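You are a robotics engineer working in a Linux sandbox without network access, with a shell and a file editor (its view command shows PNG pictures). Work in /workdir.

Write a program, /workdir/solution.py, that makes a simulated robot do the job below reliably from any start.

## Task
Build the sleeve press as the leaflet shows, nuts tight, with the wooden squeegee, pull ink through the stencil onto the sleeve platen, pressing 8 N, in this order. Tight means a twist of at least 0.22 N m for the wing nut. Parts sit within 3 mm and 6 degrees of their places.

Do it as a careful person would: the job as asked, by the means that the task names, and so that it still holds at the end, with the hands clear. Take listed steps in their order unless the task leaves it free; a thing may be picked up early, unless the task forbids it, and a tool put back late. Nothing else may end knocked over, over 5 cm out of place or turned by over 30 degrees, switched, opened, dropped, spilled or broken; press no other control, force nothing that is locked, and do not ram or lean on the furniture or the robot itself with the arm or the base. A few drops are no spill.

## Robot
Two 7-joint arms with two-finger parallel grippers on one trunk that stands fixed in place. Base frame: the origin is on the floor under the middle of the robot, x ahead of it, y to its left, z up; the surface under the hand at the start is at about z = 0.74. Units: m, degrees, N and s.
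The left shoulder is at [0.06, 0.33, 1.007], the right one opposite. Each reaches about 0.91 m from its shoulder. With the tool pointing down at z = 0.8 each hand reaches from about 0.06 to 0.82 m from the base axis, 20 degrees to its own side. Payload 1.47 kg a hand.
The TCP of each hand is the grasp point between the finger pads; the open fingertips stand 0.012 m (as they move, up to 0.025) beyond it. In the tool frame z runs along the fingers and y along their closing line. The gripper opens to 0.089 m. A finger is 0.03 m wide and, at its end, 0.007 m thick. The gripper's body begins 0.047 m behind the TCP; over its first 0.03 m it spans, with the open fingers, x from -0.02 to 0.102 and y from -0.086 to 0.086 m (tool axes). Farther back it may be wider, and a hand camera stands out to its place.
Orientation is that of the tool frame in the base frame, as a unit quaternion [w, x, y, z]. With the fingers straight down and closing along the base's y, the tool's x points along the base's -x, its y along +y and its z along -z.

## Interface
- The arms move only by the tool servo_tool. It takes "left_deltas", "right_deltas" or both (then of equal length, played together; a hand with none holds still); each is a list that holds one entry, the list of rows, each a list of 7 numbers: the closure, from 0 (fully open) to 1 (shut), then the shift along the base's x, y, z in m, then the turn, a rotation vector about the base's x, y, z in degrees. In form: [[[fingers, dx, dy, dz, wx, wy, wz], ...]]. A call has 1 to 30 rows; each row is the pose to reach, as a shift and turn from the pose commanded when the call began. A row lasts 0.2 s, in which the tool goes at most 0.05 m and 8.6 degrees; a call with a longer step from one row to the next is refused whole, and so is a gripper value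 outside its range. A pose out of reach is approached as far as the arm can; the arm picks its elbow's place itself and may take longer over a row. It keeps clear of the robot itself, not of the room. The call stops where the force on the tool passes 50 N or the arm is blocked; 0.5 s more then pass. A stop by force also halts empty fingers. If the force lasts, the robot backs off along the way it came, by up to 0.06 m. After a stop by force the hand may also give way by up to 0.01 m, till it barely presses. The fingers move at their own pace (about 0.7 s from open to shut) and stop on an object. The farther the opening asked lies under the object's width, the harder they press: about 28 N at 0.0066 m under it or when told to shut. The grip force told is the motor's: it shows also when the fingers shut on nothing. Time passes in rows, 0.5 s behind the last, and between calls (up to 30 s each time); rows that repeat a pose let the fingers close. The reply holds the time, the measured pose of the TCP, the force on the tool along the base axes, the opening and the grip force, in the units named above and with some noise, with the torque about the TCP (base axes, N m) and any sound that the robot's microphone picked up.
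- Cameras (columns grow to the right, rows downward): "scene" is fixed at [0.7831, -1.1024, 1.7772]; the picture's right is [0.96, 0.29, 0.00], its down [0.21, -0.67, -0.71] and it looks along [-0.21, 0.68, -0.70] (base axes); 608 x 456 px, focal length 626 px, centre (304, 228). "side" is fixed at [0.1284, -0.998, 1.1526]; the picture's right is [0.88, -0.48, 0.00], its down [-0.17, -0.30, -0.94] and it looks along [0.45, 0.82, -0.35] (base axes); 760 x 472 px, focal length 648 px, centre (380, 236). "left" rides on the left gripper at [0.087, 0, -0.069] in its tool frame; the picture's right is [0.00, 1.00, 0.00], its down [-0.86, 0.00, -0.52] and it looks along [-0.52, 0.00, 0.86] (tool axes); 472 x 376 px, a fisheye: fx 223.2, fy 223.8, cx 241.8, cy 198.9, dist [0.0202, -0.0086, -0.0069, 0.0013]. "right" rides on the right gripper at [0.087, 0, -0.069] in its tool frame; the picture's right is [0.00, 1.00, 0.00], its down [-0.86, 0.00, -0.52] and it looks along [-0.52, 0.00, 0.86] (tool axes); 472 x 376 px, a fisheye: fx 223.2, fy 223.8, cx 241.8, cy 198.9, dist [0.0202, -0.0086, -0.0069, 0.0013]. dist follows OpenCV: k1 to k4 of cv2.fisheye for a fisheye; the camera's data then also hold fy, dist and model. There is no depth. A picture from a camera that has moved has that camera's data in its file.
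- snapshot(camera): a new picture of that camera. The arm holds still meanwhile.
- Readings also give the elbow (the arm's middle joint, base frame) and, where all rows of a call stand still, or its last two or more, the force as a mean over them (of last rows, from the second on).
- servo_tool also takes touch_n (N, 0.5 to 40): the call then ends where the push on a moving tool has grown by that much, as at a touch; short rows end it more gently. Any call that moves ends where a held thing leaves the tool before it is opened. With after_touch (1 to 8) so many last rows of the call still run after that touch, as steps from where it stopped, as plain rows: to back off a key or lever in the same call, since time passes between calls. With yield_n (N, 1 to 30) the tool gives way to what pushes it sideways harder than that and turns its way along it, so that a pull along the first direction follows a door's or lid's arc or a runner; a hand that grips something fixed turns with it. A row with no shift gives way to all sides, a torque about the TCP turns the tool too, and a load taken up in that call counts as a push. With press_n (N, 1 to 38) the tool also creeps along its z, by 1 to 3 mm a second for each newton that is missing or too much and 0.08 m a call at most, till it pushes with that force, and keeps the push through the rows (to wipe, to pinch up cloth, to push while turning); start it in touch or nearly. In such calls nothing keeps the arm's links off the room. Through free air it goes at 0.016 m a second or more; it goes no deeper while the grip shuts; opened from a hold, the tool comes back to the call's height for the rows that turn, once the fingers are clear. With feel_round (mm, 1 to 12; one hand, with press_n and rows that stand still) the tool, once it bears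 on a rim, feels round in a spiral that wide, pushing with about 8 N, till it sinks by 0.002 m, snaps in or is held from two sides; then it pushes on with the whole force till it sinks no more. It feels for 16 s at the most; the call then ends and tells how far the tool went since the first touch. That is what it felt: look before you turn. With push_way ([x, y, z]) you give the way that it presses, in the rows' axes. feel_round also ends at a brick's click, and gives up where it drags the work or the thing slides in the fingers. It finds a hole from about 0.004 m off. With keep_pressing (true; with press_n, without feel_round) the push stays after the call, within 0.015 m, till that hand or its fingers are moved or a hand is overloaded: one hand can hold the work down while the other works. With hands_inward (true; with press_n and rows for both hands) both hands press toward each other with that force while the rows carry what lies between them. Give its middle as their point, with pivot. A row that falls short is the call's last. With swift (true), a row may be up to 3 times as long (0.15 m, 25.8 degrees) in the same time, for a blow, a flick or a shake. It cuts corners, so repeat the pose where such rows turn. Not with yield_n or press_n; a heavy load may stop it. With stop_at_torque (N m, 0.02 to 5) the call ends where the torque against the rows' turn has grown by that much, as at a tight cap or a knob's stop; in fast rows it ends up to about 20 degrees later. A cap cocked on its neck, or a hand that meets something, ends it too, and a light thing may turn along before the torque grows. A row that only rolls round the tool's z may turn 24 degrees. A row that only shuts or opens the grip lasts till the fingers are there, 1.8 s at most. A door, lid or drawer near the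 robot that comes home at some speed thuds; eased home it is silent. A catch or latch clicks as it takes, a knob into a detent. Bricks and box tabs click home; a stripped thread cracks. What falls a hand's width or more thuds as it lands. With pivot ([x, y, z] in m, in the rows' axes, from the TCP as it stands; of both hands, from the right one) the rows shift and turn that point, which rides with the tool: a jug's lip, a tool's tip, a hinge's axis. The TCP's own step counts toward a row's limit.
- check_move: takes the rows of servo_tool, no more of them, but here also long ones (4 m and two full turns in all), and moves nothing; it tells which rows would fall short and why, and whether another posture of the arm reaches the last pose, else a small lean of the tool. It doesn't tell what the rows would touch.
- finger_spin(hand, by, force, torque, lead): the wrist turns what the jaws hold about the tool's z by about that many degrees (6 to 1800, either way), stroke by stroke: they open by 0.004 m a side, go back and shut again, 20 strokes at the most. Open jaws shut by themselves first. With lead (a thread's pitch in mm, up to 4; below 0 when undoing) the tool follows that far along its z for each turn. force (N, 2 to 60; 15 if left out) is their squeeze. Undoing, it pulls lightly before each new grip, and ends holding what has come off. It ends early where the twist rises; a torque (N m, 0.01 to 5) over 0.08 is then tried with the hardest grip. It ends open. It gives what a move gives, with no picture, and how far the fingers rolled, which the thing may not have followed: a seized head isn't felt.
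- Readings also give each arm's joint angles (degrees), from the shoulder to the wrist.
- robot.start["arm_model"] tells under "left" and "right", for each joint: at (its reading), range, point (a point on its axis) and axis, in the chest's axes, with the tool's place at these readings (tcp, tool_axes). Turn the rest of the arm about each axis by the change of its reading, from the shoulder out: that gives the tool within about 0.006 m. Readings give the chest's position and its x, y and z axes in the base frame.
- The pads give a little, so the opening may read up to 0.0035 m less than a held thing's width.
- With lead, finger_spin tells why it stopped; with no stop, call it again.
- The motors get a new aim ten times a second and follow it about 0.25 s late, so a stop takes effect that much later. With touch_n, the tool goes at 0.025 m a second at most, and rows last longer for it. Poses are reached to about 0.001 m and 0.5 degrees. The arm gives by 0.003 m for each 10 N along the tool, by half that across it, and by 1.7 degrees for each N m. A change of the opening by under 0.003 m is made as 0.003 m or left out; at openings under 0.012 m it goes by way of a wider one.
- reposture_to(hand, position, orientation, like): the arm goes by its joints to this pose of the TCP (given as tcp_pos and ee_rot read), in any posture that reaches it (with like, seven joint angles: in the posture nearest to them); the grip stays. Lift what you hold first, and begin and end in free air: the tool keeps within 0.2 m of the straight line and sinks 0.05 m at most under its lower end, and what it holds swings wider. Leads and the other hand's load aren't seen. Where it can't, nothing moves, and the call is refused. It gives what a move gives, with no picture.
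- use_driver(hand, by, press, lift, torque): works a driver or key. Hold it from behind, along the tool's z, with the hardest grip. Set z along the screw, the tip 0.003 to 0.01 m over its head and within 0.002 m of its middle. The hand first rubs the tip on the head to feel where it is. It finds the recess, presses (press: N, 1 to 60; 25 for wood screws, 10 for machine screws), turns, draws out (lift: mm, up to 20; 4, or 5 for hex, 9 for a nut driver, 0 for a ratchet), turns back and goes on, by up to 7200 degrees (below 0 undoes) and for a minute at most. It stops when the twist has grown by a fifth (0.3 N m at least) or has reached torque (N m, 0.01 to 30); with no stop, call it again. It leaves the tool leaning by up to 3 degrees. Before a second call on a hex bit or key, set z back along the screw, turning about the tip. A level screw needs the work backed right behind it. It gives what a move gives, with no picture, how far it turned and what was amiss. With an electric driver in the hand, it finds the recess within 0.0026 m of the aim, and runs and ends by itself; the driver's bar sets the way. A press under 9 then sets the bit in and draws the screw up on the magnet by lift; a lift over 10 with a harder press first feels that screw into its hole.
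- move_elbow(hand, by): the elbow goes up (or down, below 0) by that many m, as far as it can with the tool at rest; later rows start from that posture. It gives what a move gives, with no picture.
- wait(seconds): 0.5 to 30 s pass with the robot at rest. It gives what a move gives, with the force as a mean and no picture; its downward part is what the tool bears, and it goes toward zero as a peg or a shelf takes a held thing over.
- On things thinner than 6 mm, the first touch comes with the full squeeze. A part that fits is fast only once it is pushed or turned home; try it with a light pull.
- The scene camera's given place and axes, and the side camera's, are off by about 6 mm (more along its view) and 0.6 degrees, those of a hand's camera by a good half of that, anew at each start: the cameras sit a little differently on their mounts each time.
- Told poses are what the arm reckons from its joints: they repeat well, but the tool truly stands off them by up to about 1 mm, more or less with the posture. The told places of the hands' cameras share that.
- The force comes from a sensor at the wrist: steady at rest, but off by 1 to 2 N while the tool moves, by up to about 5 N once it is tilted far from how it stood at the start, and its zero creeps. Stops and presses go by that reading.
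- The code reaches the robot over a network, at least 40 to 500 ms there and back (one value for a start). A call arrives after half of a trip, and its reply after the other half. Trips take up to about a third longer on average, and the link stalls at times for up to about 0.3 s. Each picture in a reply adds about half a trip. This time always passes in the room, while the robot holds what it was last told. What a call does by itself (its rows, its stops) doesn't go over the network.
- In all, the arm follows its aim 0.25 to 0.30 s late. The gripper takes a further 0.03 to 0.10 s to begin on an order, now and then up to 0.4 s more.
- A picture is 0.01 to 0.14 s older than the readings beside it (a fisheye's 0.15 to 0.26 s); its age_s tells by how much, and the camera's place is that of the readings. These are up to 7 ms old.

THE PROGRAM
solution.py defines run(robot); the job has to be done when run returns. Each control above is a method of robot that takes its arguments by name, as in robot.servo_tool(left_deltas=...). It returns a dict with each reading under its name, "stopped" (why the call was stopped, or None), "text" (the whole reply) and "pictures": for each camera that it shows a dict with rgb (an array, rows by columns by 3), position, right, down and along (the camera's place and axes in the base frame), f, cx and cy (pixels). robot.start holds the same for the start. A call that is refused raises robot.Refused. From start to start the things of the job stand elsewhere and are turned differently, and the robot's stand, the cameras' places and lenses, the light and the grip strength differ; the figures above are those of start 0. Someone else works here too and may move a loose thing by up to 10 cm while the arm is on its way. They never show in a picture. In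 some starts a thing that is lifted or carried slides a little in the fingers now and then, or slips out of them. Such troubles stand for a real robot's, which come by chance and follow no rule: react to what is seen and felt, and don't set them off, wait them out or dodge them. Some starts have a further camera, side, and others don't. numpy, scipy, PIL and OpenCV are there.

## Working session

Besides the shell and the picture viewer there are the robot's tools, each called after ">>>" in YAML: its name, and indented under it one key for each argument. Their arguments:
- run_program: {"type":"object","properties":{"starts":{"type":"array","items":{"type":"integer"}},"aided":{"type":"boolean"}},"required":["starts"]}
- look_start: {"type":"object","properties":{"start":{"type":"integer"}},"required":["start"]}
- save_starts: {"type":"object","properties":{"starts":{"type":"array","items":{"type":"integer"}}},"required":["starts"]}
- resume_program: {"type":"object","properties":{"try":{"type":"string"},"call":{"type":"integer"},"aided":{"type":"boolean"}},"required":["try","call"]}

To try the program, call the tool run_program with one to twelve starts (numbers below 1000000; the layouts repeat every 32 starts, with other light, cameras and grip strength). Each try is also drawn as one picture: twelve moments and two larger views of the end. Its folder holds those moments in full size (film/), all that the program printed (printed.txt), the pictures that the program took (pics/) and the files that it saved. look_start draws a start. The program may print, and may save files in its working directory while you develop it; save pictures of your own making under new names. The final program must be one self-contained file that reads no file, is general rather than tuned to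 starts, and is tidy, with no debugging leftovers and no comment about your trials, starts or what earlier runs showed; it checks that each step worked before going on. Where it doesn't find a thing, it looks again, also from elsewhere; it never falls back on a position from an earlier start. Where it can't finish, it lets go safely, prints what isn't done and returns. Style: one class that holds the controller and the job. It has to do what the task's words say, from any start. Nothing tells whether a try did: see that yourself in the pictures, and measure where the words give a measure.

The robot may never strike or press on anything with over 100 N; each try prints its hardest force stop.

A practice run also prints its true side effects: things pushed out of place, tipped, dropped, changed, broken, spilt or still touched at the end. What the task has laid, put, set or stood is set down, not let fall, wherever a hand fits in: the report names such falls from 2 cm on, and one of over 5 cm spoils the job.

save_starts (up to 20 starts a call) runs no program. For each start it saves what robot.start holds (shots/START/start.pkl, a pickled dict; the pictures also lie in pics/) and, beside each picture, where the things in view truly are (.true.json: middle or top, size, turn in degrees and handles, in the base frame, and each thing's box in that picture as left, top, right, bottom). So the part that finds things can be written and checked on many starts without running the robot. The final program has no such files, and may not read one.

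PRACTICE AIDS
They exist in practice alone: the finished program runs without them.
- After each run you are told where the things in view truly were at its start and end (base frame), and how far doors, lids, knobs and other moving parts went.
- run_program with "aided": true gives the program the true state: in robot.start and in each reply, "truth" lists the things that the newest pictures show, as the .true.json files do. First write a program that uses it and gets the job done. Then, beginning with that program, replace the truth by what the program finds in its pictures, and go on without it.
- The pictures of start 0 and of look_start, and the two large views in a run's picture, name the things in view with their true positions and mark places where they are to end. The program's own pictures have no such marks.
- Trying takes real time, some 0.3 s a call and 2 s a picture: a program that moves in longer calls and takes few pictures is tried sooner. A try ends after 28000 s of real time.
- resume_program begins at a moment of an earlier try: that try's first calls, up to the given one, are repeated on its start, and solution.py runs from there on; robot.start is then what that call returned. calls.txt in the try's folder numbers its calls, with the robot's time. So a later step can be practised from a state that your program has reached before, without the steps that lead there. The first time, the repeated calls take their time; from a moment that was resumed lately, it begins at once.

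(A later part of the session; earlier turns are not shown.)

```bash
cd /workdir; cat dev/p5_job.py | sed -n 1,470p
```

```text
# ---------------------------------------------------------------- the job

SIDE = {'left': 1, 'right': -1}
STIFFNESS, HEAVIEST_LOAD, ATTEMPTS = 6.7, 8, 16
USUAL_POSTURE = [-13, -35, -10, 129, -6, 85, 24]
PRINT_FORCE, SQUEEGEE_WEIGHT = 8, 0.7
STROKE_START, STROKE_END, STENCIL_LEVEL = 64, -74, 32.5
TIGHT_TORQUE, NUT_SEAT, RACK_DEPTH = 0.4, 33, 19
LOOSE, PLACED, FAST, FITTED = range(4)

# The leaflet's steps. For each part: its places in the press frame, its turns there, how far over its place it meets
# the tip of its post and how far over it it may come to rest.
LEAFLET = {
    'spacer': ([(x, y, 0) for x, y in STUDS], range(0, 360, 30), 44, 2.5),
    'rail': ([(105, 0, 18)], (90, 270), 26, 3),
    'washer': ([(x, y, 30) for x, y in STUDS], range(0, 360, 30), 14, 8),
    'nut': ([(x, y, 40) for x, y in STUDS], range(0, 360, 30), 4, 1.5),
    'fork': ([(105, 0, 30)], (90, 270), 9, 6.5),
    'riser': ([(-5, 0, 0)], (0, 180), 26, 2.5),
    'platen': ([(-5, 0, 17)], (0, 180), 9, 2.5),
    'pad': ([(x, y, 0) for x, y in PEGS], range(0, 360, 30), 12, 9),
    'screen': ([(-5, 0, 30)], (0,), 13, 4.5),
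}
# What each part goes on or over. That lies loose, so it may have been moved since it was fitted.
BENEATH = dict(rail='spacer', washer='rail', nut='washer', platen='riser', pad='platen', screen='platen',
               squeegee='screen')
# How many of each part there are, in the order in which they are easiest to make out.
STOCK = dict(screen=1, rail=1, platen=1, squeegee=1, riser=1, pad=2, fork=1, spacer=2, washer=2, nut=2)
# How the fingers come down on a part to fasten it: (their opening, the height of their tips, turns of the hand).
FASTENINGS = {'nut': (47, 13.5, (0, 180)), 'fork': (31, 23, (90, 270)), 'pad': (12, 30, range(0, 360, 30))}


class PressBuilder:
    """Controls the robot and does the job. A step that doesn't work out raises RuntimeError and is tried afresh."""

    def __init__(self, robot):
        self.robot = robot
        self.state = dict(robot.start)
        chest = frame(np.array(self.state['chest position']) * 1000, np.transpose(self.state['chest axes']))
        self.shoulder = {hand: apply(chest, np.array(self.state['arm_model'][hand]['point'][0]) * 1000)
                         for hand in SIDE}
        self.opening = dict.fromkeys(SIDE, OPEN)
        self.mount = dict.fromkeys(SIDE, np.eye(4))
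        self.hand = 'right'
        self.base = frame((520, 0, 770))
        self.stand = frame((500, 0, TABLE_LEVEL))
        self.parts, self.sought_in_vain = [], []
        self.latest = self.load = self.blank = None
        self.setbacks = 0
        self.random = np.random.default_rng(0)

    def whim(self):
        """A random amount that grows with the setbacks, so that a step isn't tried the same way each time."""
        return min(self.setbacks, 3) * self.random.random()

    # ------------------------------------------------------------ readings of the working hand

    def reading(self, name):
        return np.array(self.state[f'{self.hand}_{name}'], float)

    def tool(self):
        turn = Rotation.from_quat(np.roll(self.reading('ee_rot'), -1))
        return frame(self.reading('tcp_pos') * 1000, turn.as_matrix())

    def roll(self):
        """How far the wrist is rolled from the middle of its range, counted like a twist."""
        return SIDE[self.hand] * self.reading('joint angles')[6]

    def holds(self, width):
        return max(width - 5, 1.2) < self.reading('width') * 1000 < width + 2.5

    # ------------------------------------------------------------ motion

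    def rows(self, poses):
        start = self.tool()
        return [[1 - self.opening[self.hand] / OPEN, *(pose[:3, 3] - start[:3, 3]) / 1000,
                 *rotvec(pose[:3, :3] @ start[:3, :3].T)] for pose in poses]

    def follow(self, poses, shift=45, turn=8.2, **options):
        """Moves through the poses. Returns True if a stop that the options ask for cut it short."""
        poses = [unstretched(self.shoulder[self.hand], pose) for pose in poses]
        for _ in range(12):
            poses = spaced([self.tool(), *poses], shift, turn)
            self.state.update(self.robot.servo_tool(**{f'{self.hand}_deltas': [self.rows(poses[:30])]}, **options))
            stopped = self.state['stopped']
            if self.latest and self.latest.name in FASTENINGS and re.search('snap|click', self.state['text']):
                self.latest.stage = FAST
            if stopped and 'left the tool' in stopped and not self.load:
                away = [norm((inv(self.tool()) @ pose - np.eye(4)) * [50, 50, 50, 1]) for pose in poses[:30]]
                poses = poses[np.argmin(away):]
            elif stopped and 'asked' not in stopped:
                raise RuntimeError(stopped)
            elif stopped or len(poses) <= 30:
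                return bool(stopped)
            else:
                poses = poses[30:]
        raise RuntimeError('the arm makes no headway')

    def step(self, by, **options):
        return self.follow([shifted(self.tool(), by)], **options)

    def spin(self, start, by, pace, **options):
        """Rolls the tool from a pose about that pose's own axis; positive is anticlockwise from above."""
        return self.follow([start @ frame(turn=-UP * by * k / 3) for k in (1, 2, 3)], turn=pace, **options)

    def grip(self, opening):
        self.opening[self.hand] = max(opening, 0)
        self.follow([self.tool()] * 2)

    def bulk(self, tool):
        """Points of the hand and its load at a tool pose, in the press frame."""
        points = gripper_points(20, 20) + ((self.load.points,) if self.load else ())
        return apply(inv(self.base) @ tool, np.vstack(points))

    def hover(self, tool):
        """The pose lifted to where the hand and its load pass over all parts."""
        points = self.bulk(tool)
        level = height_under(self.load.skyline, points) if self.load else SAFE_LEVEL
        return shifted(tool, UP * max(0, np.max(level - points[:, 2])))

    def meets_stand(self, tool):
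        points = self.bulk(tool)
        return np.any(points[:, 2] < stand_level(self.stand, points, 22))

    def drawn_back(self, tool, by):
        """The pose moved toward the robot; along the load if that points away from the robot."""
        way = unit(tool[:3, 0] * [1, 1, 0]) if self.load else self.base[:3, 0]
        share = way @ self.base[:3, 0]
        return shifted(tool, -by * (way * np.sign(share) if abs(share) > 0.6 else self.base[:3, 0]))

    def rise(self):
        """Goes straight up and clear. A load that turns out to be caught on something is lowered again and left."""
        start = self.tool()
        height = self.hover(start)[2, 3] - start[2, 3]
        if height > 3:
            self.follow([shifted(start, UP * min(h, height)) for h in (3, 8, 16, 30, height)])
            if self.load and (pull := -self.reading('contact_force')[2]) > HEAVIEST_LOAD:
                self.follow([start], shift=4, touch_n=min(pull + 4, 40))
                self.release()
                raise RuntimeError('it is caught')

    def cross(self, target, settle=0):
        """Goes up and across to above a pose, round the leaflet's stand."""
        self.rise()
        start, end = self.tool(), self.hover(target)
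        for back in range(0, 300, 30):
            first, last = self.drawn_back(start, back), self.drawn_back(end, back * self.meets_stand(end))
            path = [self.hover(pose) for pose in route(self.shoulder[self.hand], first, self.roll(), last)]
            if not any(self.meets_stand(pose) for pose in path):
                break
        path = [start] + [first] * (2 if back else 0) + path + [end] * (settle + bool(back))
        self.follow([self.hover(pose) for pose in spaced(path, 45, 8.2)])

    def travel(self, target, settle=0):
        """Goes to above a pose; by way of the parking place if the arm gets tangled on the direct way."""
        self.cross(target, settle)
        if self.tangled():
            self.park()
            self.cross(target, settle)

    def descend(self, target, gentle=6, touch=3):
        """Goes straight down to a pose, slowly at last, unless it touches something. Returns the height left."""
        def left():
            return self.tool()[2, 3] - target[2, 3]

        for level, shift, force in ((gentle, 45, touch + 2), (0, 1.01, touch)):
            if left() > level + 0.2 and self.follow([shifted(target, UP * level)], shift, touch_n=force):
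                if left() > level + 3:
                    break
        return left()

    def go_over(self, target):
        """Comes to rest exactly above a pose."""
        self.travel(target)
        above = unstretched(self.shoulder[self.hand], self.hover(target))
        if norm(self.tool()[:3, 3] - above[:3, 3]) > 6 or norm(rotvec(self.tool()[:3, :3] @ above[:3, :3].T)) > 3:
            raise RuntimeError('the hand does not get there')

    def reaches(self, *targets):
        """Asks the robot whether the hand gets down to each of the poses in turn."""
        poses, roll, start = [], self.roll(), self.tool()
        for target in targets:
            path = route(self.shoulder[self.hand], start, roll, target)
            path = [self.hover(pose) for pose in path[::-6][::-1]] + [target, self.hover(target)]
            poses += [unstretched(self.shoulder[self.hand], pose) for pose in path]
            start, roll = target, winding(self.shoulder[self.hand], target)
        try:
            return 'short' not in self.robot.check_move(**{f'{self.hand}_deltas': [self.rows(poses[:30])]})['text']
        except self.robot.Refused:
            return False

    def tangled(self):
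        """Whether the arm has wound round to the stop of a shoulder joint or locked its elbow."""
        joints = self.reading('joint angles')
        return max(abs(joints[0]), abs(joints[2])) > 166 or joints[3] < 25

    def park(self):
        """Brings the arm out of the other's way, and back to its usual posture if it has got tangled."""
        pose, was_tangled = parked(self.shoulder[self.hand]), self.tangled()
        self.cross(pose)
        if was_tangled or self.tangled() or norm((self.tool() - pose)[:3, 3]) > 40:
            turn = np.roll(Rotation.from_matrix(pose[:3, :3]).as_quat(), 1)
            with suppress(self.robot.Refused):
                self.state.update(self.robot.reposture_to(hand=self.hand, position=(pose[:3, 3] / 1000).tolist(),
                                                          orientation=turn.tolist(), like=USUAL_POSTURE))

    def untangle(self):
        if self.tangled():
            self.park()

    def use(self, hand):
        if hand != self.hand:
            self.park()
            self.hand = hand

    # ------------------------------------------------------------ looking

    def look(self):
        """A view from the working hand, without its own fingers and their load."""
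        reply = self.robot.snapshot(camera=self.hand)
        self.state.update(reply)
        view, tool = make_view(reply['pictures'][self.hand], self.mount[self.hand]), self.tool()
        fingers, rest = gripper_boxes(*[self.reading('width') * 1000] * 2)
        own = [lattice(ranges, 12) for ranges in fingers + rest[:5]] + ([self.load.points] if self.load else [])
        for points in own:
            paint(view.usable, project(view, apply(tool, points)), 0, 4)
        return view

    def look_from(self, tool):
        options = [self.drawn_back(self.hover(tool), back) for back in range(0, 300, 15)]
        self.travel(next((pose for pose in options if not self.meets_stand(pose)), options[-1]), settle=2)
        return self.look()

    def look_down(self, camera, azimuth):
        """A view with the camera at a place, or as near to it as the arm gets."""
        turn = tool_turn(azimuth)
        return self.look_from(frame(within_reach(self.shoulder[self.hand], camera - turn @ CAMERA), turn))

    def sight(self, tool):
        """Views from either side of the way down to a pose."""
        above = self.hover(tool)
        return [self.look_from(shifted(above, tool[:3, 1] * [1, 1, 0] * side)) for side in (35, -35)]

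    def things(self, without=None):
        """The shapes and poses of the parts that are known to lie somewhere."""
        return [(SHAPES[part.name], part.pose) for part in self.parts
                if part.pose is not None and part is not without and part is not (self.load and self.load.part)]

    def ground(self, without=None):
        return height_maps(self.base, self.stand, self.things(without))

    def sight_base(self, views, reaches=(5, 4, 3, 2), guess=None):
        """Updates the base's pose, which a push may have changed."""
        base, support = max((refine(BASE, start, views, (3, 3, 0.01, 0.01, 0.01, 1), reaches, self.things())
                             for start in (self.base, guess) if start is not None), key=lambda fit: fit[1])
        if support > 0.3:
            for part in self.parts:
                if part.stage > LOOSE:
                    part.pose = base @ inv(self.base) @ part.pose
            self.base = base

    def shows(self, part, views, if_hidden=False):
        """Whether the views show a part where it is thought to be."""
        shape, others = SHAPES[part.name], [(BASE, self.base), *self.things(part)]
        if sum(match_edges(shape, part.pose, view, 2, others).outline.sum() for view in views) < 30:
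            return if_hidden
        pose, support = refine(shape, part.pose, views, (2, 2, 3, 3, 3, 3), others=others)
        return support > 0.33 and coincide(shape, pose, part.pose)

    def review(self, name, place):
        """Looks at the press before a part goes on: where the base stands, and whether what is beneath is in place."""
        beneath = [part for part in self.parts
                   if part.name == BENEATH.get(name) and not part.doubted and norm((part.pose - place)[:2, 3]) < 195]
        axes = place[:3, :3]
        past_load = axes @ [-30, 80 * np.sign(axes[:, 1] @ (self.shoulder[self.hand] - place[:3, 3])), 0]
        views = [self.look_from(frame(part.pose[:3, 3] + past_load, axes))
                 for part in beneath if name in ('rail', 'platen')] + self.sight(place)
        self.sight_base(views[-2:])
        for part in beneath:
            if not self.shows(part, views, if_hidden=True):
                part.stage, part.sure, part.doubted = PLACED, False, True
                if self.load and norm((self.load.part.pose - part.pose)[:2, 3]) < SHAPES[name].radius:
                    self.set_aside()
                raise RuntimeError(f'the {part.name} seems to have been moved')

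    def side_views(self, offset):
        side = SIDE[self.hand]
        return [self.look_down(apply(self.base, [offset, side * y, 230]), side * 90) for y in (480, 330, 180)]

    def touch_base(self):
        """Feels the height of the base's top."""
        self.opening[self.hand] = 0
        for place in ((-20, 75), (20, 60), (-60, 90)):
            spot = apply(self.base, [place[0], SIDE[self.hand] * place[1], fingertip(0) - 8])
            target = frame(spot, tool_turn(bearing(spot - self.shoulder[self.hand])))
            self.go_over(target)
            if 1 < self.descend(target, 15, 2) < 15:
                level = self.tool()[2, 3] - fingertip(0)
                self.rise()
                self.opening[self.hand] = OPEN
                return level
        raise RuntimeError('the base is not where it seemed to be')

    def get_bearings(self):
        """Finds the press, calibrates both hand cameras on it and finds the parts."""
        views = []
        for self.hand, side in SIDE.items():
            inward = -30 * side * (1 + self.whim())
            views.append(self.look_down(self.shoulder[self.hand] + [410, inward, 95], 90 * side))
            self.park()
        self.base, views = find_base(views, self.base[2, 3]), []
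        self.stand, levels = frame((290, 0, TABLE_LEVEL)), []
        for hand in ('right', 'left'):
            self.use(hand)
            own = self.side_views(-20 * self.whim())
            middle = within_reach(self.shoulder[hand], apply(self.base, [0, 0, 130]), 610)
            self.travel(frame(middle, self.tool()[:3, :3]))
            for roll in SIDE[hand] * np.array([135, 45, -45, -135]):
                self.spin(self.tool(), roll - self.roll(), 23)
                self.follow([self.tool()] * 2)
                own.append(self.look())
            mount, self.base, _ = calibrate(own, find_base(own[3:], self.base[2, 3]), np.eye(4), 3,
                                            (14, 12, 10, 8, 5, 4, 3, 2))
            levels.append(self.touch_base())
            self.base[2, 3] = levels[-1]
            self.mount[hand], self.base, support = calibrate(own, self.base, mount, 0.01, (4, 3, 2, 2))
            if support < 0.4:
                raise RuntimeError('the press is not made out')
            views += own
        self.base[2, 3] = np.mean(levels)
        self.stand = find_stand(views, self.base)
        self.parts = [SimpleNamespace(name=name, pose=None, home=None, stage=LOOSE, sure=False, doubted=False, stuck=0,
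                                      fumbled=0) for name, count in STOCK.items() for _ in range(count)]
        self.take_stock(views)
        for part in self.parts:
            part.first_seen = part.pose

    def misses_at(self, place):
        """How often a close look has failed to show a part at about this place."""
        return sum(norm((place - other)[:2]) < 45 for other in self.sought_in_vain)

    def take_stock(self, views):
        """Finds all loose parts in views of the whole work place."""
        loose = [part for part in self.parts if part.stage == LOOSE]
        for part in loose:
            part.pose = None
        for name in STOCK:
            sought = [part for part in loose if part.name == name]
            fits = [fit for fit in (locate(name, views, self.ground()) if sought else [])
                    if fit.agreement > 0.4 and fit.merit > 0.9 + 0.2 * self.misses_at(fit.centre)]
            for part, fit in zip(sought, fits):
                part.pose, part.sure = fit.pose, fit.merit > 1.3 and tilt_of(fit.pose) < 1 and len(RESTS[name]) == 1

    def survey(self):
        """Looks over the whole work place again, from other places than before."""
        views, offset = [], self.random.uniform(-90, 40)
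        for hand in sorted(SIDE, key=lambda hand: hand != self.hand):
            self.use(hand)
            self.opening[hand] = OPEN
            views += self.side_views(offset) + [self.look_down(apply(self.base, [offset, 0, 230]), SIDE[hand] * -45)]
        self.sight_base(views, (8, 6, 4, 3, 2), find_base(views, self.base[2, 3]))
        self.take_stock(views)
        self.latest = None

    def close_look(self, part, centre):
        """Looks for a part from close by round a place. Returns the poses that fit, with their merits."""
        shape = SHAPES[part.name]
        self.use(min(SIDE, key=lambda hand: norm(centre - self.shoulder[hand]) - 40 * (hand == self.hand)))
        self.opening[self.hand] = OPEN
        azimuth = bearing(centre - self.shoulder[self.hand]) + self.random.uniform(-20, 20)
        over = np.append(centre[:2], self.base[2, 3] + 150 + 0.6 * shape.radius)
        views = [self.look_down(over + rot([0, 0, azimuth]) @ [x, y, 0], azimuth)
                 for x, y in ((0, 60), (65 + 0.3 * shape.radius, 0), (0, -60))]
        seats = [self.base @ seat for seat in self.seats(part.name)]
        seats = [seat for seat in seats if norm((seat[:3, 3] - centre)[:2]) < 40]
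        fits = [(fit.merit - norm(fit.centre - centre) / 500, fit.pose)
                for fit in locate(part.name, views, self.ground(part), centre, 130, seats)
                if fit.agreement > 0.35 and fit.merit > (0.8 if norm(fit.centre - centre) < 15 else 1)]
        if part.stage == PLACED:
            pose, support = refine(shape, part.pose, views, (3, 3, 5, 8, 8, 15), (6, 4, 3, 2, 2, 1.5),
                                   [(BASE, self.base), *self.things(part)])
            fits += [(0.8 + support, pose)] * bool(support > 0.35)
        return sorted(fits, key=lambda fit: -fit[0])

    def inspect(self, part):
        """Takes a close look for a part round the place where it was last known."""
        shape = SHAPES[part.name]
        centre = apply(part.pose, shape.centre)
        fits = self.close_look(part, centre)
        if not fits:
            part.pose, part.stage = None, LOOSE
            self.sought_in_vain.append(centre)
            raise RuntimeError('it is not where it was')
        part.pose = fits[0][1]
        part.sure = norm(apply(part.pose, shape.centre) - centre) < 45

    def comb(self, part):
        """Looks closely at one patch of the work place after another until a missing part shows."""
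        patches = apply(self.base, box((-120, 90), range(-450, 451, 150), [0]) + self.random.uniform(-30, 30, 3))
        for centre in sorted(patches, key=lambda patch: norm(patch - self.tool()[:3, 3])):
            if fits := self.close_look(part, centre):
                part.pose, part.sure = fits[0][1], False
                return
        raise RuntimeError('it is not to be seen')

    def find(self, name):
        """A part of this name that is still to be fitted, with its pose freshly known."""
        def known():
            return [part for part in sought if part.pose is not None]

        def effort(part):
            way = norm(part.pose[:3, 3] - self.tool()[:3, 3]) + 1000 * (tilt_of(part.pose) > 35) + 600 * self.whim()
            return part.stage == LOOSE, part.stuck, part is not self.latest, way

        sought = [part for part in self.parts if part.name == name and part.stage < FAST]
        if not known():
            self.survey()
        if not known() and name == 'spacer':
            self.sweep_platen()
        if not known():
            self.comb(sought[0])
        self.latest = min(known(), key=effort)
        for _ in range(2):
            if not self.latest.sure:
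                self.inspect(self.latest)
        return self.latest

    # ------------------------------------------------------------ handling

    def plan(self, part, goals):
        """The best way within reach to bring a part to a goal or, failing that, to a better place to start from."""
        ground = self.ground(part)
        if part.fumbled > 2:
            self.nudge(part, ground)
            raise RuntimeError('it lies awkwardly')
        options = list(grasps(part.name, part.pose, ground))
        fitter = min(SIDE, key=lambda hand: min(norm(goal[:3, 3] - self.shoulder[hand]) for goal in goals))
        spots = [spot for spot in free_spots(part.name, ground)
                 if norm((spot - part.pose[:3, 3])[:2]) > 25 and not self.misses_at(spot)]
        spots.sort(key=lambda spot: (not 260 < norm((spot - self.shoulder[fitter])[:2]) < 660, 60 * self.whim()
                                     + 2 * norm(spot - part.pose[:3, 3]) + norm(spot - goals[0][:3, 3])))
        plans = []
        for hand, shoulder in self.shoulder.items():
            own = [SimpleNamespace(**{**vars(grasp), 'hand': hand, 'cost': grasp.cost + self.whim()
                                      + strain(shoulder, grasp.tool, self.base) + 0.3 * (hand != self.hand)})
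                   for grasp in options]
            own = sorted((grasp for grasp in own if grasp.cost < np.inf), key=lambda grasp: grasp.cost)
            if tilt_of(part.pose) < 35:
                plans += sorted(fittings(shoulder, part.name, own[:150], goals, ground), key=lambda plan: plan.cost)[:8]
            plans += islice(liftings(own) if overturned(part) else stagings(shoulder, part.name, own, spots, ground), 8)
        for plan in sorted(plans, key=lambda plan: plan.cost + 8 * (plan.goal is None)):
            self.use(plan.grasp.hand)
            if self.reaches(plan.grasp.tool, plan.place):
                part.stuck = 0
                return plan
        part.stuck += 1
        if part.stuck > 1:
            self.nudge(part, ground)
        raise RuntimeError('there is no room for the fingers')

    def nudge(self, part, ground):
        """Moves a part that the fingers can't get round to where they can."""
        part.sure, part.fumbled = False, 0
        self.use(min(SIDE, key=lambda hand: norm(part.pose[:3, 3] - self.shoulder[hand])))
        strokes = sorted(nudges(part.name, part.pose, ground), key=lambda stroke: stroke.cost + 0.15 * self.whim()
                         + 0.1 * strain(self.shoulder[self.hand], stroke.start, self.base))
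        for stroke in strokes[:8]:
            if self.reaches(stroke.start):
```

```bash
cd /workdir; cat dev/p5_job.py | sed -n 470,920p
```

```text
            if self.reaches(stroke.start):
                self.opening[self.hand] = 0
                self.go_over(stroke.start)
                touched = self.descend(shifted(stroke.start, UP * -3 * stroke.on_top), 8) > 1
                if touched and stroke.on_top:
                    self.step(stroke.way, shift=4, press_n=5, push_way=[0, 0, -1])
                elif not touched and not stroke.on_top:
                    self.step(stroke.way, shift=4, touch_n=8)
                return

    def sweep_platen(self):
        """Wipes the loose platen's face with the shut fingers, because a black part doesn't show on it."""
        platen = self.find('platen')
        self.use(min(SIDE, key=lambda hand: norm(platen.pose[:3, 3] - self.shoulder[hand])))
        for start, way in sweeps(self.shoulder[self.hand], platen.pose, self.ground()):
            self.opening[self.hand] = 0
            self.go_over(start)
            if self.descend(start, 25) > 1:
                self.step(-way / 5, shift=4, press_n=5, push_way=[0, 0, -1])
            else:
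                self.step(way, shift=5, touch_n=6)
        self.survey()

    def take_up(self, part, grasp, origin):
        """Notes the hand's load and the tool pose that puts it back."""
        least = SAFE_LEVEL if any(other.pose is None for other in self.parts) else LOW_LEVEL
        self.load = SimpleNamespace(part=part, grasp=grasp, origin=origin, skyline=skyline(self.ground(part), least),
                                    points=apply(inv(grasp.in_part), SHAPES[part.name].edge))

    def allow_for(self, slide):
        """Notes that the load has slid down in the fingers."""
        grasp, origin = self.load.grasp, shifted(self.load.origin, UP * slide)
        grasp.in_part = grasp.in_part @ inv(self.load.origin) @ origin
        self.take_up(self.load.part, grasp, origin)

    def pick(self, part, grasp):
        shape = SHAPES[part.name]
        part.sure = False
        self.opening[self.hand] = OPEN
        views, others = self.sight(grasp.tool), [(BASE, self.base), *self.things(part)]
        pose, support = refine(shape, part.pose, views, (2, 2, 1.5, 0.1, 0.1, 4), others=others)
        change = apply(pose, shape.centre) - apply(part.pose, shape.centre)
        if support < 0.3 or norm(change * [1, 1, 0.5]) > 3.5:
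            raise RuntimeError('it is not where it was')
        part.pose = shifted(pose, -UP * change[2])
        target = part.pose @ grasp.in_part
        self.opening[self.hand] = opening_for(grasp.width)
        self.go_over(lead_in(shape, part.pose, target))
        part.fumbled += 1
        if abs(target[2, 1]) > 0.05:
            self.descend(lead_in(shape, part.pose, target), 0)
        beyond = grasp.grounded * (5 if part.name == 'nut' else 3)
        if self.descend(shifted(target, UP * -beyond), 6 + beyond) > 1.5 + beyond:
            raise RuntimeError('something is in the way of the fingers')
        if grasp.grounded:
            self.step(UP * (0.1 + max(0, fingertip(grasp.width) - fingertip(self.opening[self.hand]))))
        self.grip(grasp.width - 10)
        if not self.holds(grasp.width):
            self.grip(opening_for(grasp.width))
            raise RuntimeError('the grip missed')
        part.fumbled = 0
        if part.home is None:
            part.home = part.pose if part.first_seen is None or tilt_of(part.pose) < 5 else part.first_seen
        aside = unit(target[:3, 0] * [1, 1, 0])
        grasp.in_part = inv(part.pose) @ shifted(target, aside * (aside @ (self.tool() - target)[:3, 3]))
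        self.take_up(part, grasp, self.tool())
        if part.stage == PLACED and part.name in FASTENINGS and self.step(UP * 6, shift=1, touch_n=4):
            part.stage = FAST
            raise RuntimeError('it is fast already')
        part.stage = LOOSE
        self.rise()
        if not self.holds(grasp.width):
            raise RuntimeError('it slipped out of the fingers')

    def release(self):
        part, grasp = self.load.part, self.load.grasp
        part.pose, self.load = self.tool() @ inv(grasp.in_part), None
        self.grip(opening_for(grasp.width))

    def set_down(self, place):
        self.go_over(place)
        if self.descend(shifted(place, UP * -5), 10) > 11:
            raise RuntimeError('something is in the way')
        self.release()
        self.rise()

    def set_aside(self):
        """Puts the load down on the nearest free spot."""
        name, grasp, ground = self.load.part.name, self.load.grasp, self.ground()
        spots = sorted(free_spots(name, ground), key=lambda spot: norm(spot - self.tool()[:3, 3]))
        place = next(set_downs(self.shoulder[self.hand], name, grasp, grasp.lean, spots, ground), None)
        if place is None:
            raise RuntimeError('there is no free spot for it')
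        self.set_down(place)

    def take_over(self, target, width):
        """Slides the fingers on to what the other hand holds and shuts them."""
        self.opening[self.hand] = OPEN
        self.go_over(target @ frame(-70 * UP))
        if not self.follow([target], shift=5, touch_n=6):
            self.grip(width - 10)
        if not self.holds(width):
            raise RuntimeError('the other hand does not get hold of it')

    def withdraw(self):
        self.grip(OPEN)
        self.follow([self.tool() @ frame(-70 * UP)])
        self.park()

    def turn_over(self):
        """Holds the load on end for the other hand, which takes it from its top and sets it down the right way up."""
        load, giver, taker = self.load, *sorted(SIDE, key=lambda hand: hand != self.hand)
        part, width = load.part, load.grasp.width
        meeting = self.base[0, 3] - 60, 0, self.base[2, 3] + 250
        self.go_over(frame(meeting, tool_turn(-90 * SIDE[giver], 90 + load.grasp.lean)))
        pose = self.tool() @ inv(load.grasp.in_part)
        upward = frame(turn=180 * UP * (pose[2, 0] < 0))
        grasp = SimpleNamespace(width=width, lean=0, in_part=upward @ frame((-50, 0, fingertip(width) + 1), tool_turn(0)))
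        self.hand, self.load = taker, None
        taken = self.attempt('turning it over', self.take_over, pose @ grasp.in_part, width)
        self.hand = giver if taken else taker
        self.attempt('getting clear', self.withdraw)
        if not taken:
            self.hand, self.load = giver, load
            raise RuntimeError('it is still upside down')
        righted = turned_about(part.pose, apply(part.pose, SHAPES[part.name].centre), 180 * part.pose[:3, 0])
        self.hand = taker
        self.take_up(part, grasp, righted @ grasp.in_part)
        self.set_aside()

    def fetch(self, name, goals):
        """Picks up a part and carries it to above one of the goals, which are poses in the press frame.

        A part that isn't upright or can't be taken straight there is first set down elsewhere. Returns the tool
        pose that puts the part at its goal.
        """
        hides_base = name == 'screen'
        for _ in range(5):
            part = self.find(name)
            plan = self.plan(part, [self.base @ goal for goal in goals])
            if plan.goal is None:
                self.pick(part, plan.grasp)
                if overturned(part):
                    self.turn_over()
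                else:
                    self.set_down(plan.place)
                continue
            goal = inv(self.base) @ plan.goal
            if hides_base:
                self.opening[self.hand] = OPEN
                self.review(name, plan.place)
            self.pick(part, plan.grasp)
            if not hides_base:
                self.review(name, plan.place)
            return self.base @ goal @ plan.grasp.in_part
        raise RuntimeError('it does not come to stand where it can be taken')

    def put_back(self):
        """Lowers the load to where it came from; away from the table's edge if it has slid so far that it may fall."""
        if not self.load or self.load.part.stage > LOOSE or not self.holds(self.load.grasp.width):
            return
        part, start = self.load.part, (self.load.origin @ inv(self.load.grasp.in_part))[:3, 3]
        self.travel(self.load.origin)
        slide = self.descend(shifted(self.load.origin, UP * -3), 9) - 3
        spots = [spot for spot in free_spots(part.name, self.ground(part)) if inland(self.base, spot)]
        if slide > 6 and spots and not inland(self.base, start):
            self.allow_for(slide)
            place = shifted(self.load.origin, min(spots - start, key=norm))
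            self.travel(place)
            self.descend(shifted(place, UP * -(slide + 3)), slide + 9)

    def let_go(self):
        if self.load:
            self.release()
        elif self.reading('grip_force') > 5 and self.reading('width') > 0.0012:
            self.grip(min(self.reading('width') * 1000 + 10, OPEN))

    def attempt(self, name, action, *arguments):
        """Tells whether an action goes through without a setback."""
        try:
            action(*arguments)
            return True
        except (RuntimeError, self.robot.Refused) as setback:
            print(f'{name}: {setback}')
            return False

    def persist(self, name, action, *arguments):
        """Tells whether a step gets done. After a setback the hand gets clear and the step starts afresh."""
        for self.setbacks in range(ATTEMPTS):
            if self.setbacks % 4 == 3 and self.parts:
                self.attempt('looking round', self.survey)
            if self.attempt(name, action, *arguments):
                return True
            for move in (self.put_back, self.let_go, self.rise, self.untangle):
                self.attempt('getting clear', move)
        return False

    # ------------------------------------------------------------ the steps

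    def sink(self, level, free):
        """Goes slowly on down to a height while it makes headway, giving way to what pushes the hand sideways."""
        for _ in range(6):
            start = self.tool()[2, 3]
            push = (self.reading('contact_force') - free) * [1, 1, 0]
            if norm(push) > 1.5:
                self.step(push / STIFFNESS)
            if not self.step(UP * (level - self.tool()[2, 3]), shift=1.2, touch_n=4) or start - self.tool()[2, 3] < 0.4:
                break
        return self.tool()[2, 3]

    def feel_round(self, middle, radius, depth):
        """Bears lightly on what holds the part up while the hand spirals outward, until it drops where it fits.

        Tells whether it found the part held from the side.
        """
        level = self.tool()[2, 3]
        sway = min(3, 50 * radius / SHAPES[self.load.part.name].radius)
        centre, phase = (middle @ inv(self.load.grasp.in_part))[:3, 3], self.random.uniform(0, 360)
        shares = np.sqrt(np.linspace(0, 1, max(24, int(5 * radius ** 2))))
        spiral = [shifted(turned_about(middle, centre, UP * sway * share * np.sin(0.9 * k)),
                          rot(UP * (phase + 360 * share * max(2, radius / 0.7))) @ [radius * share, 0, 0])
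                  for k, share in enumerate(shares)]
        self.step(UP * -depth)
        while spiral and self.tool()[2, 3] > level - 0.9:
            piece, spiral = [shifted(pose, UP * (self.tool() - pose)[2, 3]) for pose in spiral[:12]], spiral[12:]
            if self.follow(piece, shift=1.6, touch_n=8):
                return True
        return False

    def insert(self, place, entry, rest):
        """Lowers the held part over its posts to its seat, feeling for the way wherever it catches.

        A part that stops a little short but is held from the side, or is most of the way down, is seated, too: it has
        slid or turned in the fingers.
        """
        clear = entry + 5 + 0.05 * SHAPES[self.load.part.name].radius
        self.go_over(place)
        if self.descend(shifted(place, UP * (clear + 1)), 0) > 2:
            raise RuntimeError('something is in the way')
        self.follow([shifted(place, UP * clear)])
        free, caught, tries = self.reading('contact_force'), self.hover(place), []
        while (gap := self.sink(place[2, 3] - 2.5, free) - place[2, 3]) > rest and self.load.part.stage < FAST:
            if self.tool()[2, 3] < caught[2, 3] - 2.5:
                caught, tries = self.tool(), []
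            if (sum(tries) > 1 and gap < rest + 3.5) or (len(tries) == 4 and gap < entry / 3):
                break
            if len(tries) == 4:
                raise RuntimeError('it does not go down')
            more = 0.4 * len(tries)
            tries.append(self.feel_round(caught, (1.3 + more) * (1.6 if gap > entry - 2.5 else 1), 1.8 + more))
        if not self.holds(self.load.grasp.width):
            raise RuntimeError('it slipped out of the fingers')

    def come_over(self, part):
        """Brings the better placed hand over a part to fasten it, leaning no more than its reach calls for.

        Returns the tool pose with the fingers down on the part.
        """
        def pose(turn, lean):
            axes = rot(self.base[:3, 1] * -lean) @ tool_turn(bearing(part.pose[:3, 0]) + turn)
            return frame(part.pose[:3, 3] + UP * (height + 4) - axes[:, 2] * (fingertip(opening) - 4), axes)

        def effort(way):
            hand, turn, lean = way
            return strain(self.shoulder[hand], pose(turn, lean), self.base) + lean / 1.5 + 3 * (hand != self.hand)

        opening, height, turns = FASTENINGS[part.name]
        self.rise()
        hand, *way = min(product(SIDE, turns, range(0, 16, 2)), key=effort)
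        if hand != self.hand:
            self.use(hand)
            self.opening[hand] = OPEN
            self.sight_base(self.sight(pose(*way)))
        self.opening[hand] = opening
        self.go_over(pose(*way))
        return pose(*way)

    def click(self, part):
        """Presses a part home from above until it clicks."""
        target = self.come_over(part)
        free = self.reading('contact_force')
        self.descend(shifted(target, UP * -2), 14)
        for _ in range(30):
            push = self.reading('contact_force') - free
            if part.stage == FAST or push[2] > 41 or self.tool()[2, 3] < target[2, 3] - 8:
                break
            self.step([*push[:2] / STIFFNESS, -1.5 if push[2] < 35 else -0.8])
        if part.stage < FAST:
            raise RuntimeError('it does not click home')

    def tighten(self, free):
        """Turns a seated nut on in small steps. Tells whether the twist gets high enough."""
        for _ in range(20):
            torque = self.reading('moment')[2] - free
            if torque > TIGHT_TORQUE:
                print(f'wing nut tightened with {torque:.2f} N m')
                return True
            if self.roll() < -150:
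                break
            self.spin(self.tool(), -np.clip((TIGHT_TORQUE - torque) * 28, 1.8, 8), 5)
        return False

    def screw_down(self, part):
        """Runs a wing nut down its stud, half a turn at a time between the open fingers, and tightens it."""
        def centred():
            tool = self.tool()
            return frame([*home[:2, 3], tool[2, 3]], swing(tool[:3, 2], home[:3, 2]) @ tool[:3, :3])

        home, gaps = self.come_over(part), []
        seat, last = self.base[2, 3] + NUT_SEAT, twist_of(home[:3, :3]) - self.roll() - 95
        self.descend(home)
        while len(gaps) < 6 or gaps[-6] - 1 > gaps[-1] > -4:
            part.stage = FAST if len(gaps) > 3 else part.stage
            self.grip(9)
            self.descend(shifted(centred(), UP * -5), 5)
            gaps.append(apply(self.tool(), UP * fingertip(9))[2] - 10 - seat)
            free = self.reading('moment')[2]
            ahead = wrap(last - twist_of(self.tool()[:3, :3]) + 90) - 90
            self.step(UP * 1.5)
            stopped = ahead < 0 and self.spin(centred(), ahead, 20 if gaps[-1] > 2.5 else 11, stop_at_torque=0.15)
            tight = stopped and gaps[-1] < 3 and self.tighten(free)
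            part.pose = frame([*part.pose[:2, 3], seat + max(gaps[-1], 0)], UP * (twist_of(self.tool()[:3, :3]) + 11))
            self.grip(47)
            if tight:
                return
            self.spin(centred(), 191 if self.roll() < -45 else 11, 23)
        part.stage = PLACED
        raise RuntimeError('the nut does not run down')

    def confirm(self, part):
        """Looks whether a part sits where it was put; once more, and from elsewhere, if it doesn't seem to."""
        self.rise()
        self.opening[self.hand] = OPEN
        views = self.sight(self.tool())
        self.sight_base(views)
        if not self.shows(part, views):
            goal = part.pose
            self.inspect(part)
            if not coincide(SHAPES[part.name], part.pose, goal):
                raise RuntimeError('it does not sit in its place')
            part.pose = goal

    def seats(self, name):
        """The poses in the press frame at which a part of this name is still wanted."""
        places, turns = LEAFLET.get(name, [(), ()])[:2]
        taken = [apply(inv(self.base), part.pose[:3, 3]) for part in self.parts
                 if part.name == name and part.stage == FITTED]
        return [frame(place, UP * turn) for place in places for turn in turns
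                if all(norm(spot - place) > 30 for spot in taken)]

    def place(self, name, goals, entry, rest):
        """Puts a part down at one of the goals, unless it is there already, and returns it."""
        part = self.find(name)
        goal = next((goal for goal in self.base @ np.array(goals) if coincide(SHAPES[name], part.pose, goal)
                     and angle_between(part.pose[:3, 0], goal[:3, 0]) < 16), None)
        if goal is None or (part.stage > LOOSE and name in FASTENINGS):
            place = self.fetch(name, goals)
            part, goal = self.load.part, place @ inv(self.load.grasp.in_part)
            self.insert(place, entry, rest)
            self.release()
        part.stage, part.sure = max(part.stage, PLACED), False
        part.pose = shifted(goal, (part.pose - goal)[:3, 3] * [1, 1, 0] * (name in FASTENINGS))
        return part

    def restore(self, name):
        """Sees to it that what a part is to go on is in place, if that is in doubt."""
        while any(part.name == BENEATH.get(name) and part.stage < FITTED for part in self.parts):
            self.fit(BENEATH[name])

    def fit(self, name):
        """Fits one more part of this name."""
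        self.restore(name)
        part = (next((part for part in self.parts if part.name == name and part.stage == FAST), None)
                or self.place(name, self.seats(name), *LEAFLET[name][2:]))
        if name == 'nut':
            self.screw_down(part)
        elif name not in FASTENINGS:
            self.confirm(part)
        elif part.stage < FAST:
            self.click(part)
        part.stage = FITTED
        self.rise()

    def look_at_stencil(self):
        self.rise()
        self.follow([self.tool()] * 3)
        return stencil_patch(self.look(), next(part.pose for part in self.parts if part.name == 'screen'))

    def pull(self):
        """Pulls the squeegee over the whole stencil and looks whether the ink has gone through."""
        self.restore('squeegee')
        place = self.fetch('squeegee', [frame((STROKE_START, 0, STENCIL_LEVEL), UP * turn) for turn in (90, 270)])
        self.go_over(place)
        self.blank = self.look_at_stencil() if self.blank is None else self.blank
        self.follow([self.tool()] * 6)
        free = self.reading('contact_force')[2]
        self.descend(shifted(place, UP * -5), 26)
        press = dict(press_n=PRINT_FORCE + SQUEEGEE_WEIGHT + free, push_way=[0, 0, -1], keep_pressing=True)
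        self.follow([self.tool()] * 15, **press)
        slide, first = (self.tool() - place)[2, 3], self.reading('contact_force')[2]
        if not -6 < slide < 22:
            raise RuntimeError('the blade does not meet the stencil')
        self.allow_for(slide)
        self.step(self.base[:3, 0] * (STROKE_END - STROKE_START), shift=4.7, **press)
        force = (first + self.reading('contact_force')[2]) / 2 - free
        share = inked_share(self.blank, self.look_at_stencil())
        print(f'stroke pulled with {force:.1f} N; {share:.0%} of the print shows')
        if share < 0.8 or force < PRINT_FORCE - 2.5:
            raise RuntimeError('the print is not whole')

    def put_away(self):
        """Stands the squeegee back where it stood before it was taken, but not on the very edge of the board."""
        if load := self.load:
            pose = load.origin @ inv(load.grasp.in_part)
            load.origin = shifted(load.origin, off_edge('squeegee', pose, self.ground(load.part)))
            if inland(self.base, pose[:3, 3]):
                self.insert(load.origin, RACK_DEPTH, 4)
                self.release()
                self.rise()
            else:
                self.set_down(load.origin)
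        part = self.find('squeegee')
        home = shifted(part.home, off_edge('squeegee', part.home, self.ground(part)))
        offset = inv(home) @ part.pose
        if norm(offset[:3, 3]) > 15 or tilt_of(offset) > 10 or abs(wrap(bearing(offset[:3, 0]), 180)) > 15:
            goals = [inv(self.base) @ home @ frame(turn=UP * turn) for turn in (0, 180)]
            self.confirm(self.place('squeegee', goals, RACK_DEPTH, 4))

    def look_over(self):
        """Makes sure at the end that the screen still lies in its place."""
        self.restore('squeegee')
        self.opening[self.hand] = OPEN
        middle = within_reach(self.shoulder[self.hand], self.base[:3, 3], 610)
        self.review('squeegee', frame(middle, tool_turn(bearing(middle - self.shoulder[self.hand]))))

    def work(self):
        steps = [('finding the press', self.get_bearings)]
        steps += [(f'fitting a {name}', self.fit, name) for name in LEAFLET for _ in range(STOCK[name])]
        steps += [('printing', self.pull), ('putting the squeegee back', self.put_away), ('checking', self.look_over)]
        while steps and self.persist(*steps[0]):
            steps.pop(0)
        self.attempt('getting clear', self.park)
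        print(f'Not done: {", ".join(step[0] for step in steps)}.' if steps else 'Done.')


def run(robot):
    PressBuilder(robot).work()
```

```bash
cd /workdir; cat dev/build.sh; cat dev/dbg.py; echo ------; cat dev/variant.py; echo -----; cat dev/variant_nat.txt; echo ----; for f in 1_geo 2_model 3_vis 4_plan; do diff dev/bak_p${f}_045.txt dev/p$f.py 2>/dev/null || true; done; ls dev/bak_*045*
```

```text
cd /workdir/dev; cat p1_geo.py p2_model.py p3_vis.py p4_plan.py p5_job.py > ../solution.py
[ "$1" = dbg ] && cat dbg.py >> ../solution.py
python -m py_compile ../solution.py && wc -l ../solution.py


# ---- development wrapper (not part of the final program)
import pickle as _pickle, time as _time, traceback as _tb, resource as _res
_LOG = open('log.pkl', 'wb'); _TR = open('trace.txt', 'w'); _S = SimpleNamespace(n=0, pics=0, depth=0, job=None, truth=[], capped=False)
def _note(*a):
    print('%6.1f #%d %s' % (_S.job.state['time'] if _S.job else 0, _S.n, ' ' * _S.depth), *a, file=_TR, flush=True)
class _Robot:
    def __init__(s, r): s._r = r; s.start = r.start; s.Refused = r.Refused
    def __getattr__(s, m):
        def call(**k):
            _S.n += 1
            if _S.job and _S.job.state['time'] > _CAP and not _S.capped: _S.capped = True; raise KeyError('cap')
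            try: r = getattr(s._r, m)(**k)
            except s._r.Refused as e: _note('REFUSED', m, str(e)[:200]); raise
            if m == 'snapshot': _S.pics += 1; _S.truth = r.get('truth') or []
            if m == 'check_move' and 'short' in r['text']: _note('check', r['text'][:150])
            _pickle.dump(dict(n=_S.n, m=m, k=k, pic=_S.pics, r={a: b for a, b in r.items() if a != 'pictures'}), _LOG); _LOG.flush()
            return r
        return call
def _fmt(x):
    j = _S.job
    if isinstance(x, np.ndarray) and x.shape == (4, 4):
        p = x if j.base is None else inv(j.base) @ x
        return '<%.1f %.1f %.1f|%.0f>' % (*p[:3, 3], min(tilt_of(p), 180 - tilt_of(p)))
    if isinstance(x, SimpleNamespace):
        if hasattr(x, 'name'): return x.name + (_fmt(x.pose) + ' t%.0f' % tilt_of(x.pose) if x.pose is not None else '?')
        if hasattr(x, 'place'): return 'plan(%s %s>%s c%.1f)' % (_fmt(x.grasp), 'fit' if x.goal is not None else 'stage', _fmt(x.place), x.cost)
        if hasattr(x, 'in_part'): return 'grasp(%s w%d l%d g%d)' % (x.hand, x.width, x.lean, x.grounded)
        return 'ns'
    if isinstance(x, (float, np.floating)): return '%.1f' % x
    if isinstance(x, (list, tuple, range)): return '[%d]' % len(x)
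    return '' if callable(x) else str(x)
def _trace(name, quiet=False):
    f = getattr(PressBuilder, name)
    def g(self, *a, **k):
        if not quiet: _note(name, *map(_fmt, a))
        _S.depth += 1; t = _time.process_time()
        try: r = f(self, *a, **k)
        except Exception as e:
            _S.depth -= 1; _note('!!', name, str(e)[:120]); raise
        _S.depth -= 1
        if quiet or name in ('plan', 'find', 'inspect', 'click', 'come_over', 'tighten'):
            _note('=', name, *(map(_fmt, a) if quiet or name == 'inspect' else ()), '->', _fmt(r), 'F', self.reading('contact_force'), 'M%.2f' % self.reading('moment')[2], 'w%.1f' % (self.reading('width') * 1e3), _fmt(self.tool()) if quiet else 'cpu%.1f' % (_time.process_time() - t))
        _pickle.dump(dict(n=_S.n, m='after', k=name, pic=_S.pics, base=self.base, mount=dict(self.mount), hand=self.hand, parts=[dict(vars(p)) for p in self.parts], load=self.load and (self.load.part.name, self.load.grasp.in_part)), _LOG)
        return r
    setattr(PressBuilder, name, g)
for _n in 'get_bearings survey inspect find plan nudge pick set_down untangle insert click come_over screw_down tighten pull put_away take_stock confirm sweep_platen comb park'.split():
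    if hasattr(PressBuilder, _n): _trace(_n)
for _n in 'descend grip spin touch_base sight_base sink feel_round'.split(): _trace(_n, True)
_refine = refine
def refine(shape, pose, views, *a, **k):
    import sys
    r = _refine(shape, pose, views, *a, **k); who = sys._getframe(1).f_code.co_name
    if who != 'locate':
        c = apply(r[0], shape.centre); t = min(_S.truth, key=lambda t: norm(np.array(t['centre']) * 1e3 - c), default=None)
        _note('refine', who, 'moved', (c - apply(pose, shape.centre)).round(1), 'turn', rotvec(r[0][:3, :3] @ pose[:3, :3].T).round(1), 'sup %.2f' % r[1], t and ('vs %s %s t%s' % (t['name'], (c - np.array(t['centre']) * 1e3).round(1), t.get('tilt'))))
    return r
_locate = locate
def locate(name, *a, **k):
    r = _locate(name, *a, **k)
    _note('locate', name, ['%s %.2f+%.2f' % (_fmt(f.pose), f.agreement, f.support) for f in r[:3]])
    return r
import os as _os
_START = int(_os.getcwd().rsplit('start', 1)[1]); _CAP = 1e9
exec(open('/workdir/dev/variant.py').read())
def run(robot):
    _S.job = PressBuilder(_Robot(robot))
    try: _S.job.work()
    except KeyError as e: _note(_tb.format_exc()); print('stopped', e)
    except Exception: _note(_tb.format_exc()); print(_tb.format_exc()[-600:])
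    print('t=%.0f calls=%d pics=%d cpu=%.0f mem=%d' % (_S.job.state['time'], _S.n, _S.pics, _time.process_time(), _res.getrusage(0).ru_maxrss / 1e3))
------
ATTEMPTS = 6; _CAP = 1300
_attempt0 = PressBuilder.attempt
_out = []
def _attempt(self, name, action, *a):
    try: action(*a); return True
    except (RuntimeError, self.robot.Refused) as e:
        s = str(e); _note('SETBACK', name, s[:150]); _out.append(s if s == 'DROP' else '.'); return False
PressBuilder.attempt = _attempt
def _work(self):
    steps = [('b', self.get_bearings)] + [(n, self.fit, n) for n in ('spacer', 'rail', 'riser', 'platen') for _ in range(STOCK[n])]
    line = []
    for s in steps:
        _out.clear(); ok = self.persist(*s)
        if _out or not ok: line.append(s[0] + ':' + ''.join(_out).replace('DROP', 'D') + ('' if ok else ' FAILED'))
        if not ok and s[0] in ('b', 'spacer', 'rail'): break
    self.attempt('park', self.park); print(' '.join(line))
PressBuilder.work = _work

_rng = np.random.default_rng(_START); _K = _START // 32 - 20
_MOVE = {677: ['spacer'], 680: ['spacer', 'riser'], 695: ['spacer'], 699: ['riser'], 701: ['spacer']}.get(_START, [])
_todo = set()
_fit0 = PressBuilder.fit; _S.staging = False
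def _fit(self, name):
    before = [p for p in self.parts if p.stage == FITTED]
    _fit0(self, name)
    if name in _MOVE:
        part = [p for p in self.parts if p.stage == FITTED and p.name == name and not any(p is q for q in before)][0]
        seat = part.pose; part.stage = LOOSE; _S.staging = True
        try:
            plan = self.plan(part, [inv(self.base) @ seat]); self.pick(part, plan.grasp); _MOVE.remove(name)
            way = self.base[:3, :3] @ rot(UP * (_rng.uniform(130, 230) if name in ('rail', 'spacer', 'washer') else _rng.choice([90, -90]) + _rng.uniform(-30, 30))) @ [_rng.uniform(40, 85), 0, 0]
            T = turned_about(shifted(plan.grasp.tool, way), plan.grasp.tool[:3, 3] + way, UP * _rng.uniform(-25, 25))
            self.go_over(T); self.descend(shifted(T, UP * -35), 60); _note('MOVED', name, _fmt(self.tool())); self.release(); self.rise()
        except RuntimeError as e:
            _note('STAGING FAILED', e); self.let_go(); self.rise()
        part.pose, part.stage, part.sure = seat, FITTED, False; _S.staging = False
PressBuilder.fit = _fit
_pick0 = PressBuilder.pick
def _pick(self, part, grasp):
    _pick0(self, part, grasp)
    if part.name not in _todo or _S.staging: return
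    sh = self.shoulder[self.hand]; held = apply(inv(grasp.in_part), SHAPES[part.name].edge); g = self.ground(part)
    for _ in range(200):
        spot = apply(self.stand, [-STAND_DEPTH / 2 - _rng.uniform(14, 30), SIDE[self.hand] * _rng.uniform(-60, 200), 0])
        if spot[0] < 180: continue
        turn = rot(self.base[:3, 1] * -_rng.choice([0, 10, 20])) @ tool_turn(bearing(self.base[:3, 0]) + _rng.choice([90, -90, 60, -60]), 0)
        low = min(np.min(held @ turn[2]), np.min(gripper_points(grasp.width, grasp.width + 9)[0] @ turn[2]))
        T = frame(apply(self.base, spot) - [*(turn @ held.mean(0))[:2], low - _rng.uniform(3, 18)], turn)
        if strain(sh, T, self.base) < 5 and max(hand_sunk(g, T, grasp.width)[:2]) < 0: break
    else: _note('NO STRIP SPOT'); return
    _todo.discard(part.name)
    self.go_over(T); self.descend(T, 8); _note('DROP', part.name, _fmt(self.tool()))
    self.release(); self.rise(); part.pose = shifted(part.pose, self.base[:3, 0] * -70); part.sure = False
    raise RuntimeError('DROP')
PressBuilder.pick = _pick
-----
ATTEMPTS = 9; _CAP = 3200
_attempt0 = PressBuilder.attempt
_out = []
def _attempt(self, name, action, *a):
    try: action(*a); return True
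    except (RuntimeError, self.robot.Refused) as e:
        s = str(e); _note('SETBACK', name, s[:150]); _out.append(s if s == 'DROP' else '.'); return False
PressBuilder.attempt = _attempt
def _work(self):
    steps = [('b', self.get_bearings)] + [(n, self.fit, n) for n in LEAFLET for _ in range(STOCK[n])] + [('pull', self.pull), ('away', self.put_away), ('over', self.look_over)]
    line = []
    for s in steps:
        _out.clear(); ok = self.persist(*s)
        if _out or not ok: line.append(s[0] + ':' + ''.join(_out).replace('DROP', 'D') + ('' if ok else ' FAILED'))
        if not ok and s[0] in ('b', 'spacer', 'rail'): break
    self.attempt('park', self.park); print(' '.join(line))
PressBuilder.work = _work
----
112c112
<     'platen': [(0, 0, 180)],
---
>     'platen': [(0, 0, 180), (180, 0, 180)],
375c375
<     colours = shape.colours[:2 if name == 'squeegee' else 1]
---
>     colours = shape.colours[:2 if name in ('squeegee', 'platen') else 1]
27a28
>     'platen': [(1, 56, 5, 5, -1.2)],
36a38,42
> def overturned(part):
>     """Whether a part lies upside down that is too flat for one hand to right it."""
>     return part.name == 'platen' and tilt_of(part.pose) > 90
> 
> 
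309a316,322
> 
> 
> def liftings(options):
>     """Plans that only lift a part, held squarely by its middle if it can be; the best first."""
>     plans = [SimpleNamespace(grasp=grasp, goal=None, place=grasp.tool,
>                              cost=grasp.cost + (abs(grasp.lean) + abs(grasp.in_part[0, 3])) / 4) for grasp in options]
>     return sorted(plans, key=lambda plan: plan.cost)
dev/bak_p1_geo_045.txt
dev/bak_p2_model_045.txt
dev/bak_p3_vis_045.txt
dev/bak_p4_plan_045.txt
dev/bak_p5_job_045.txt
```

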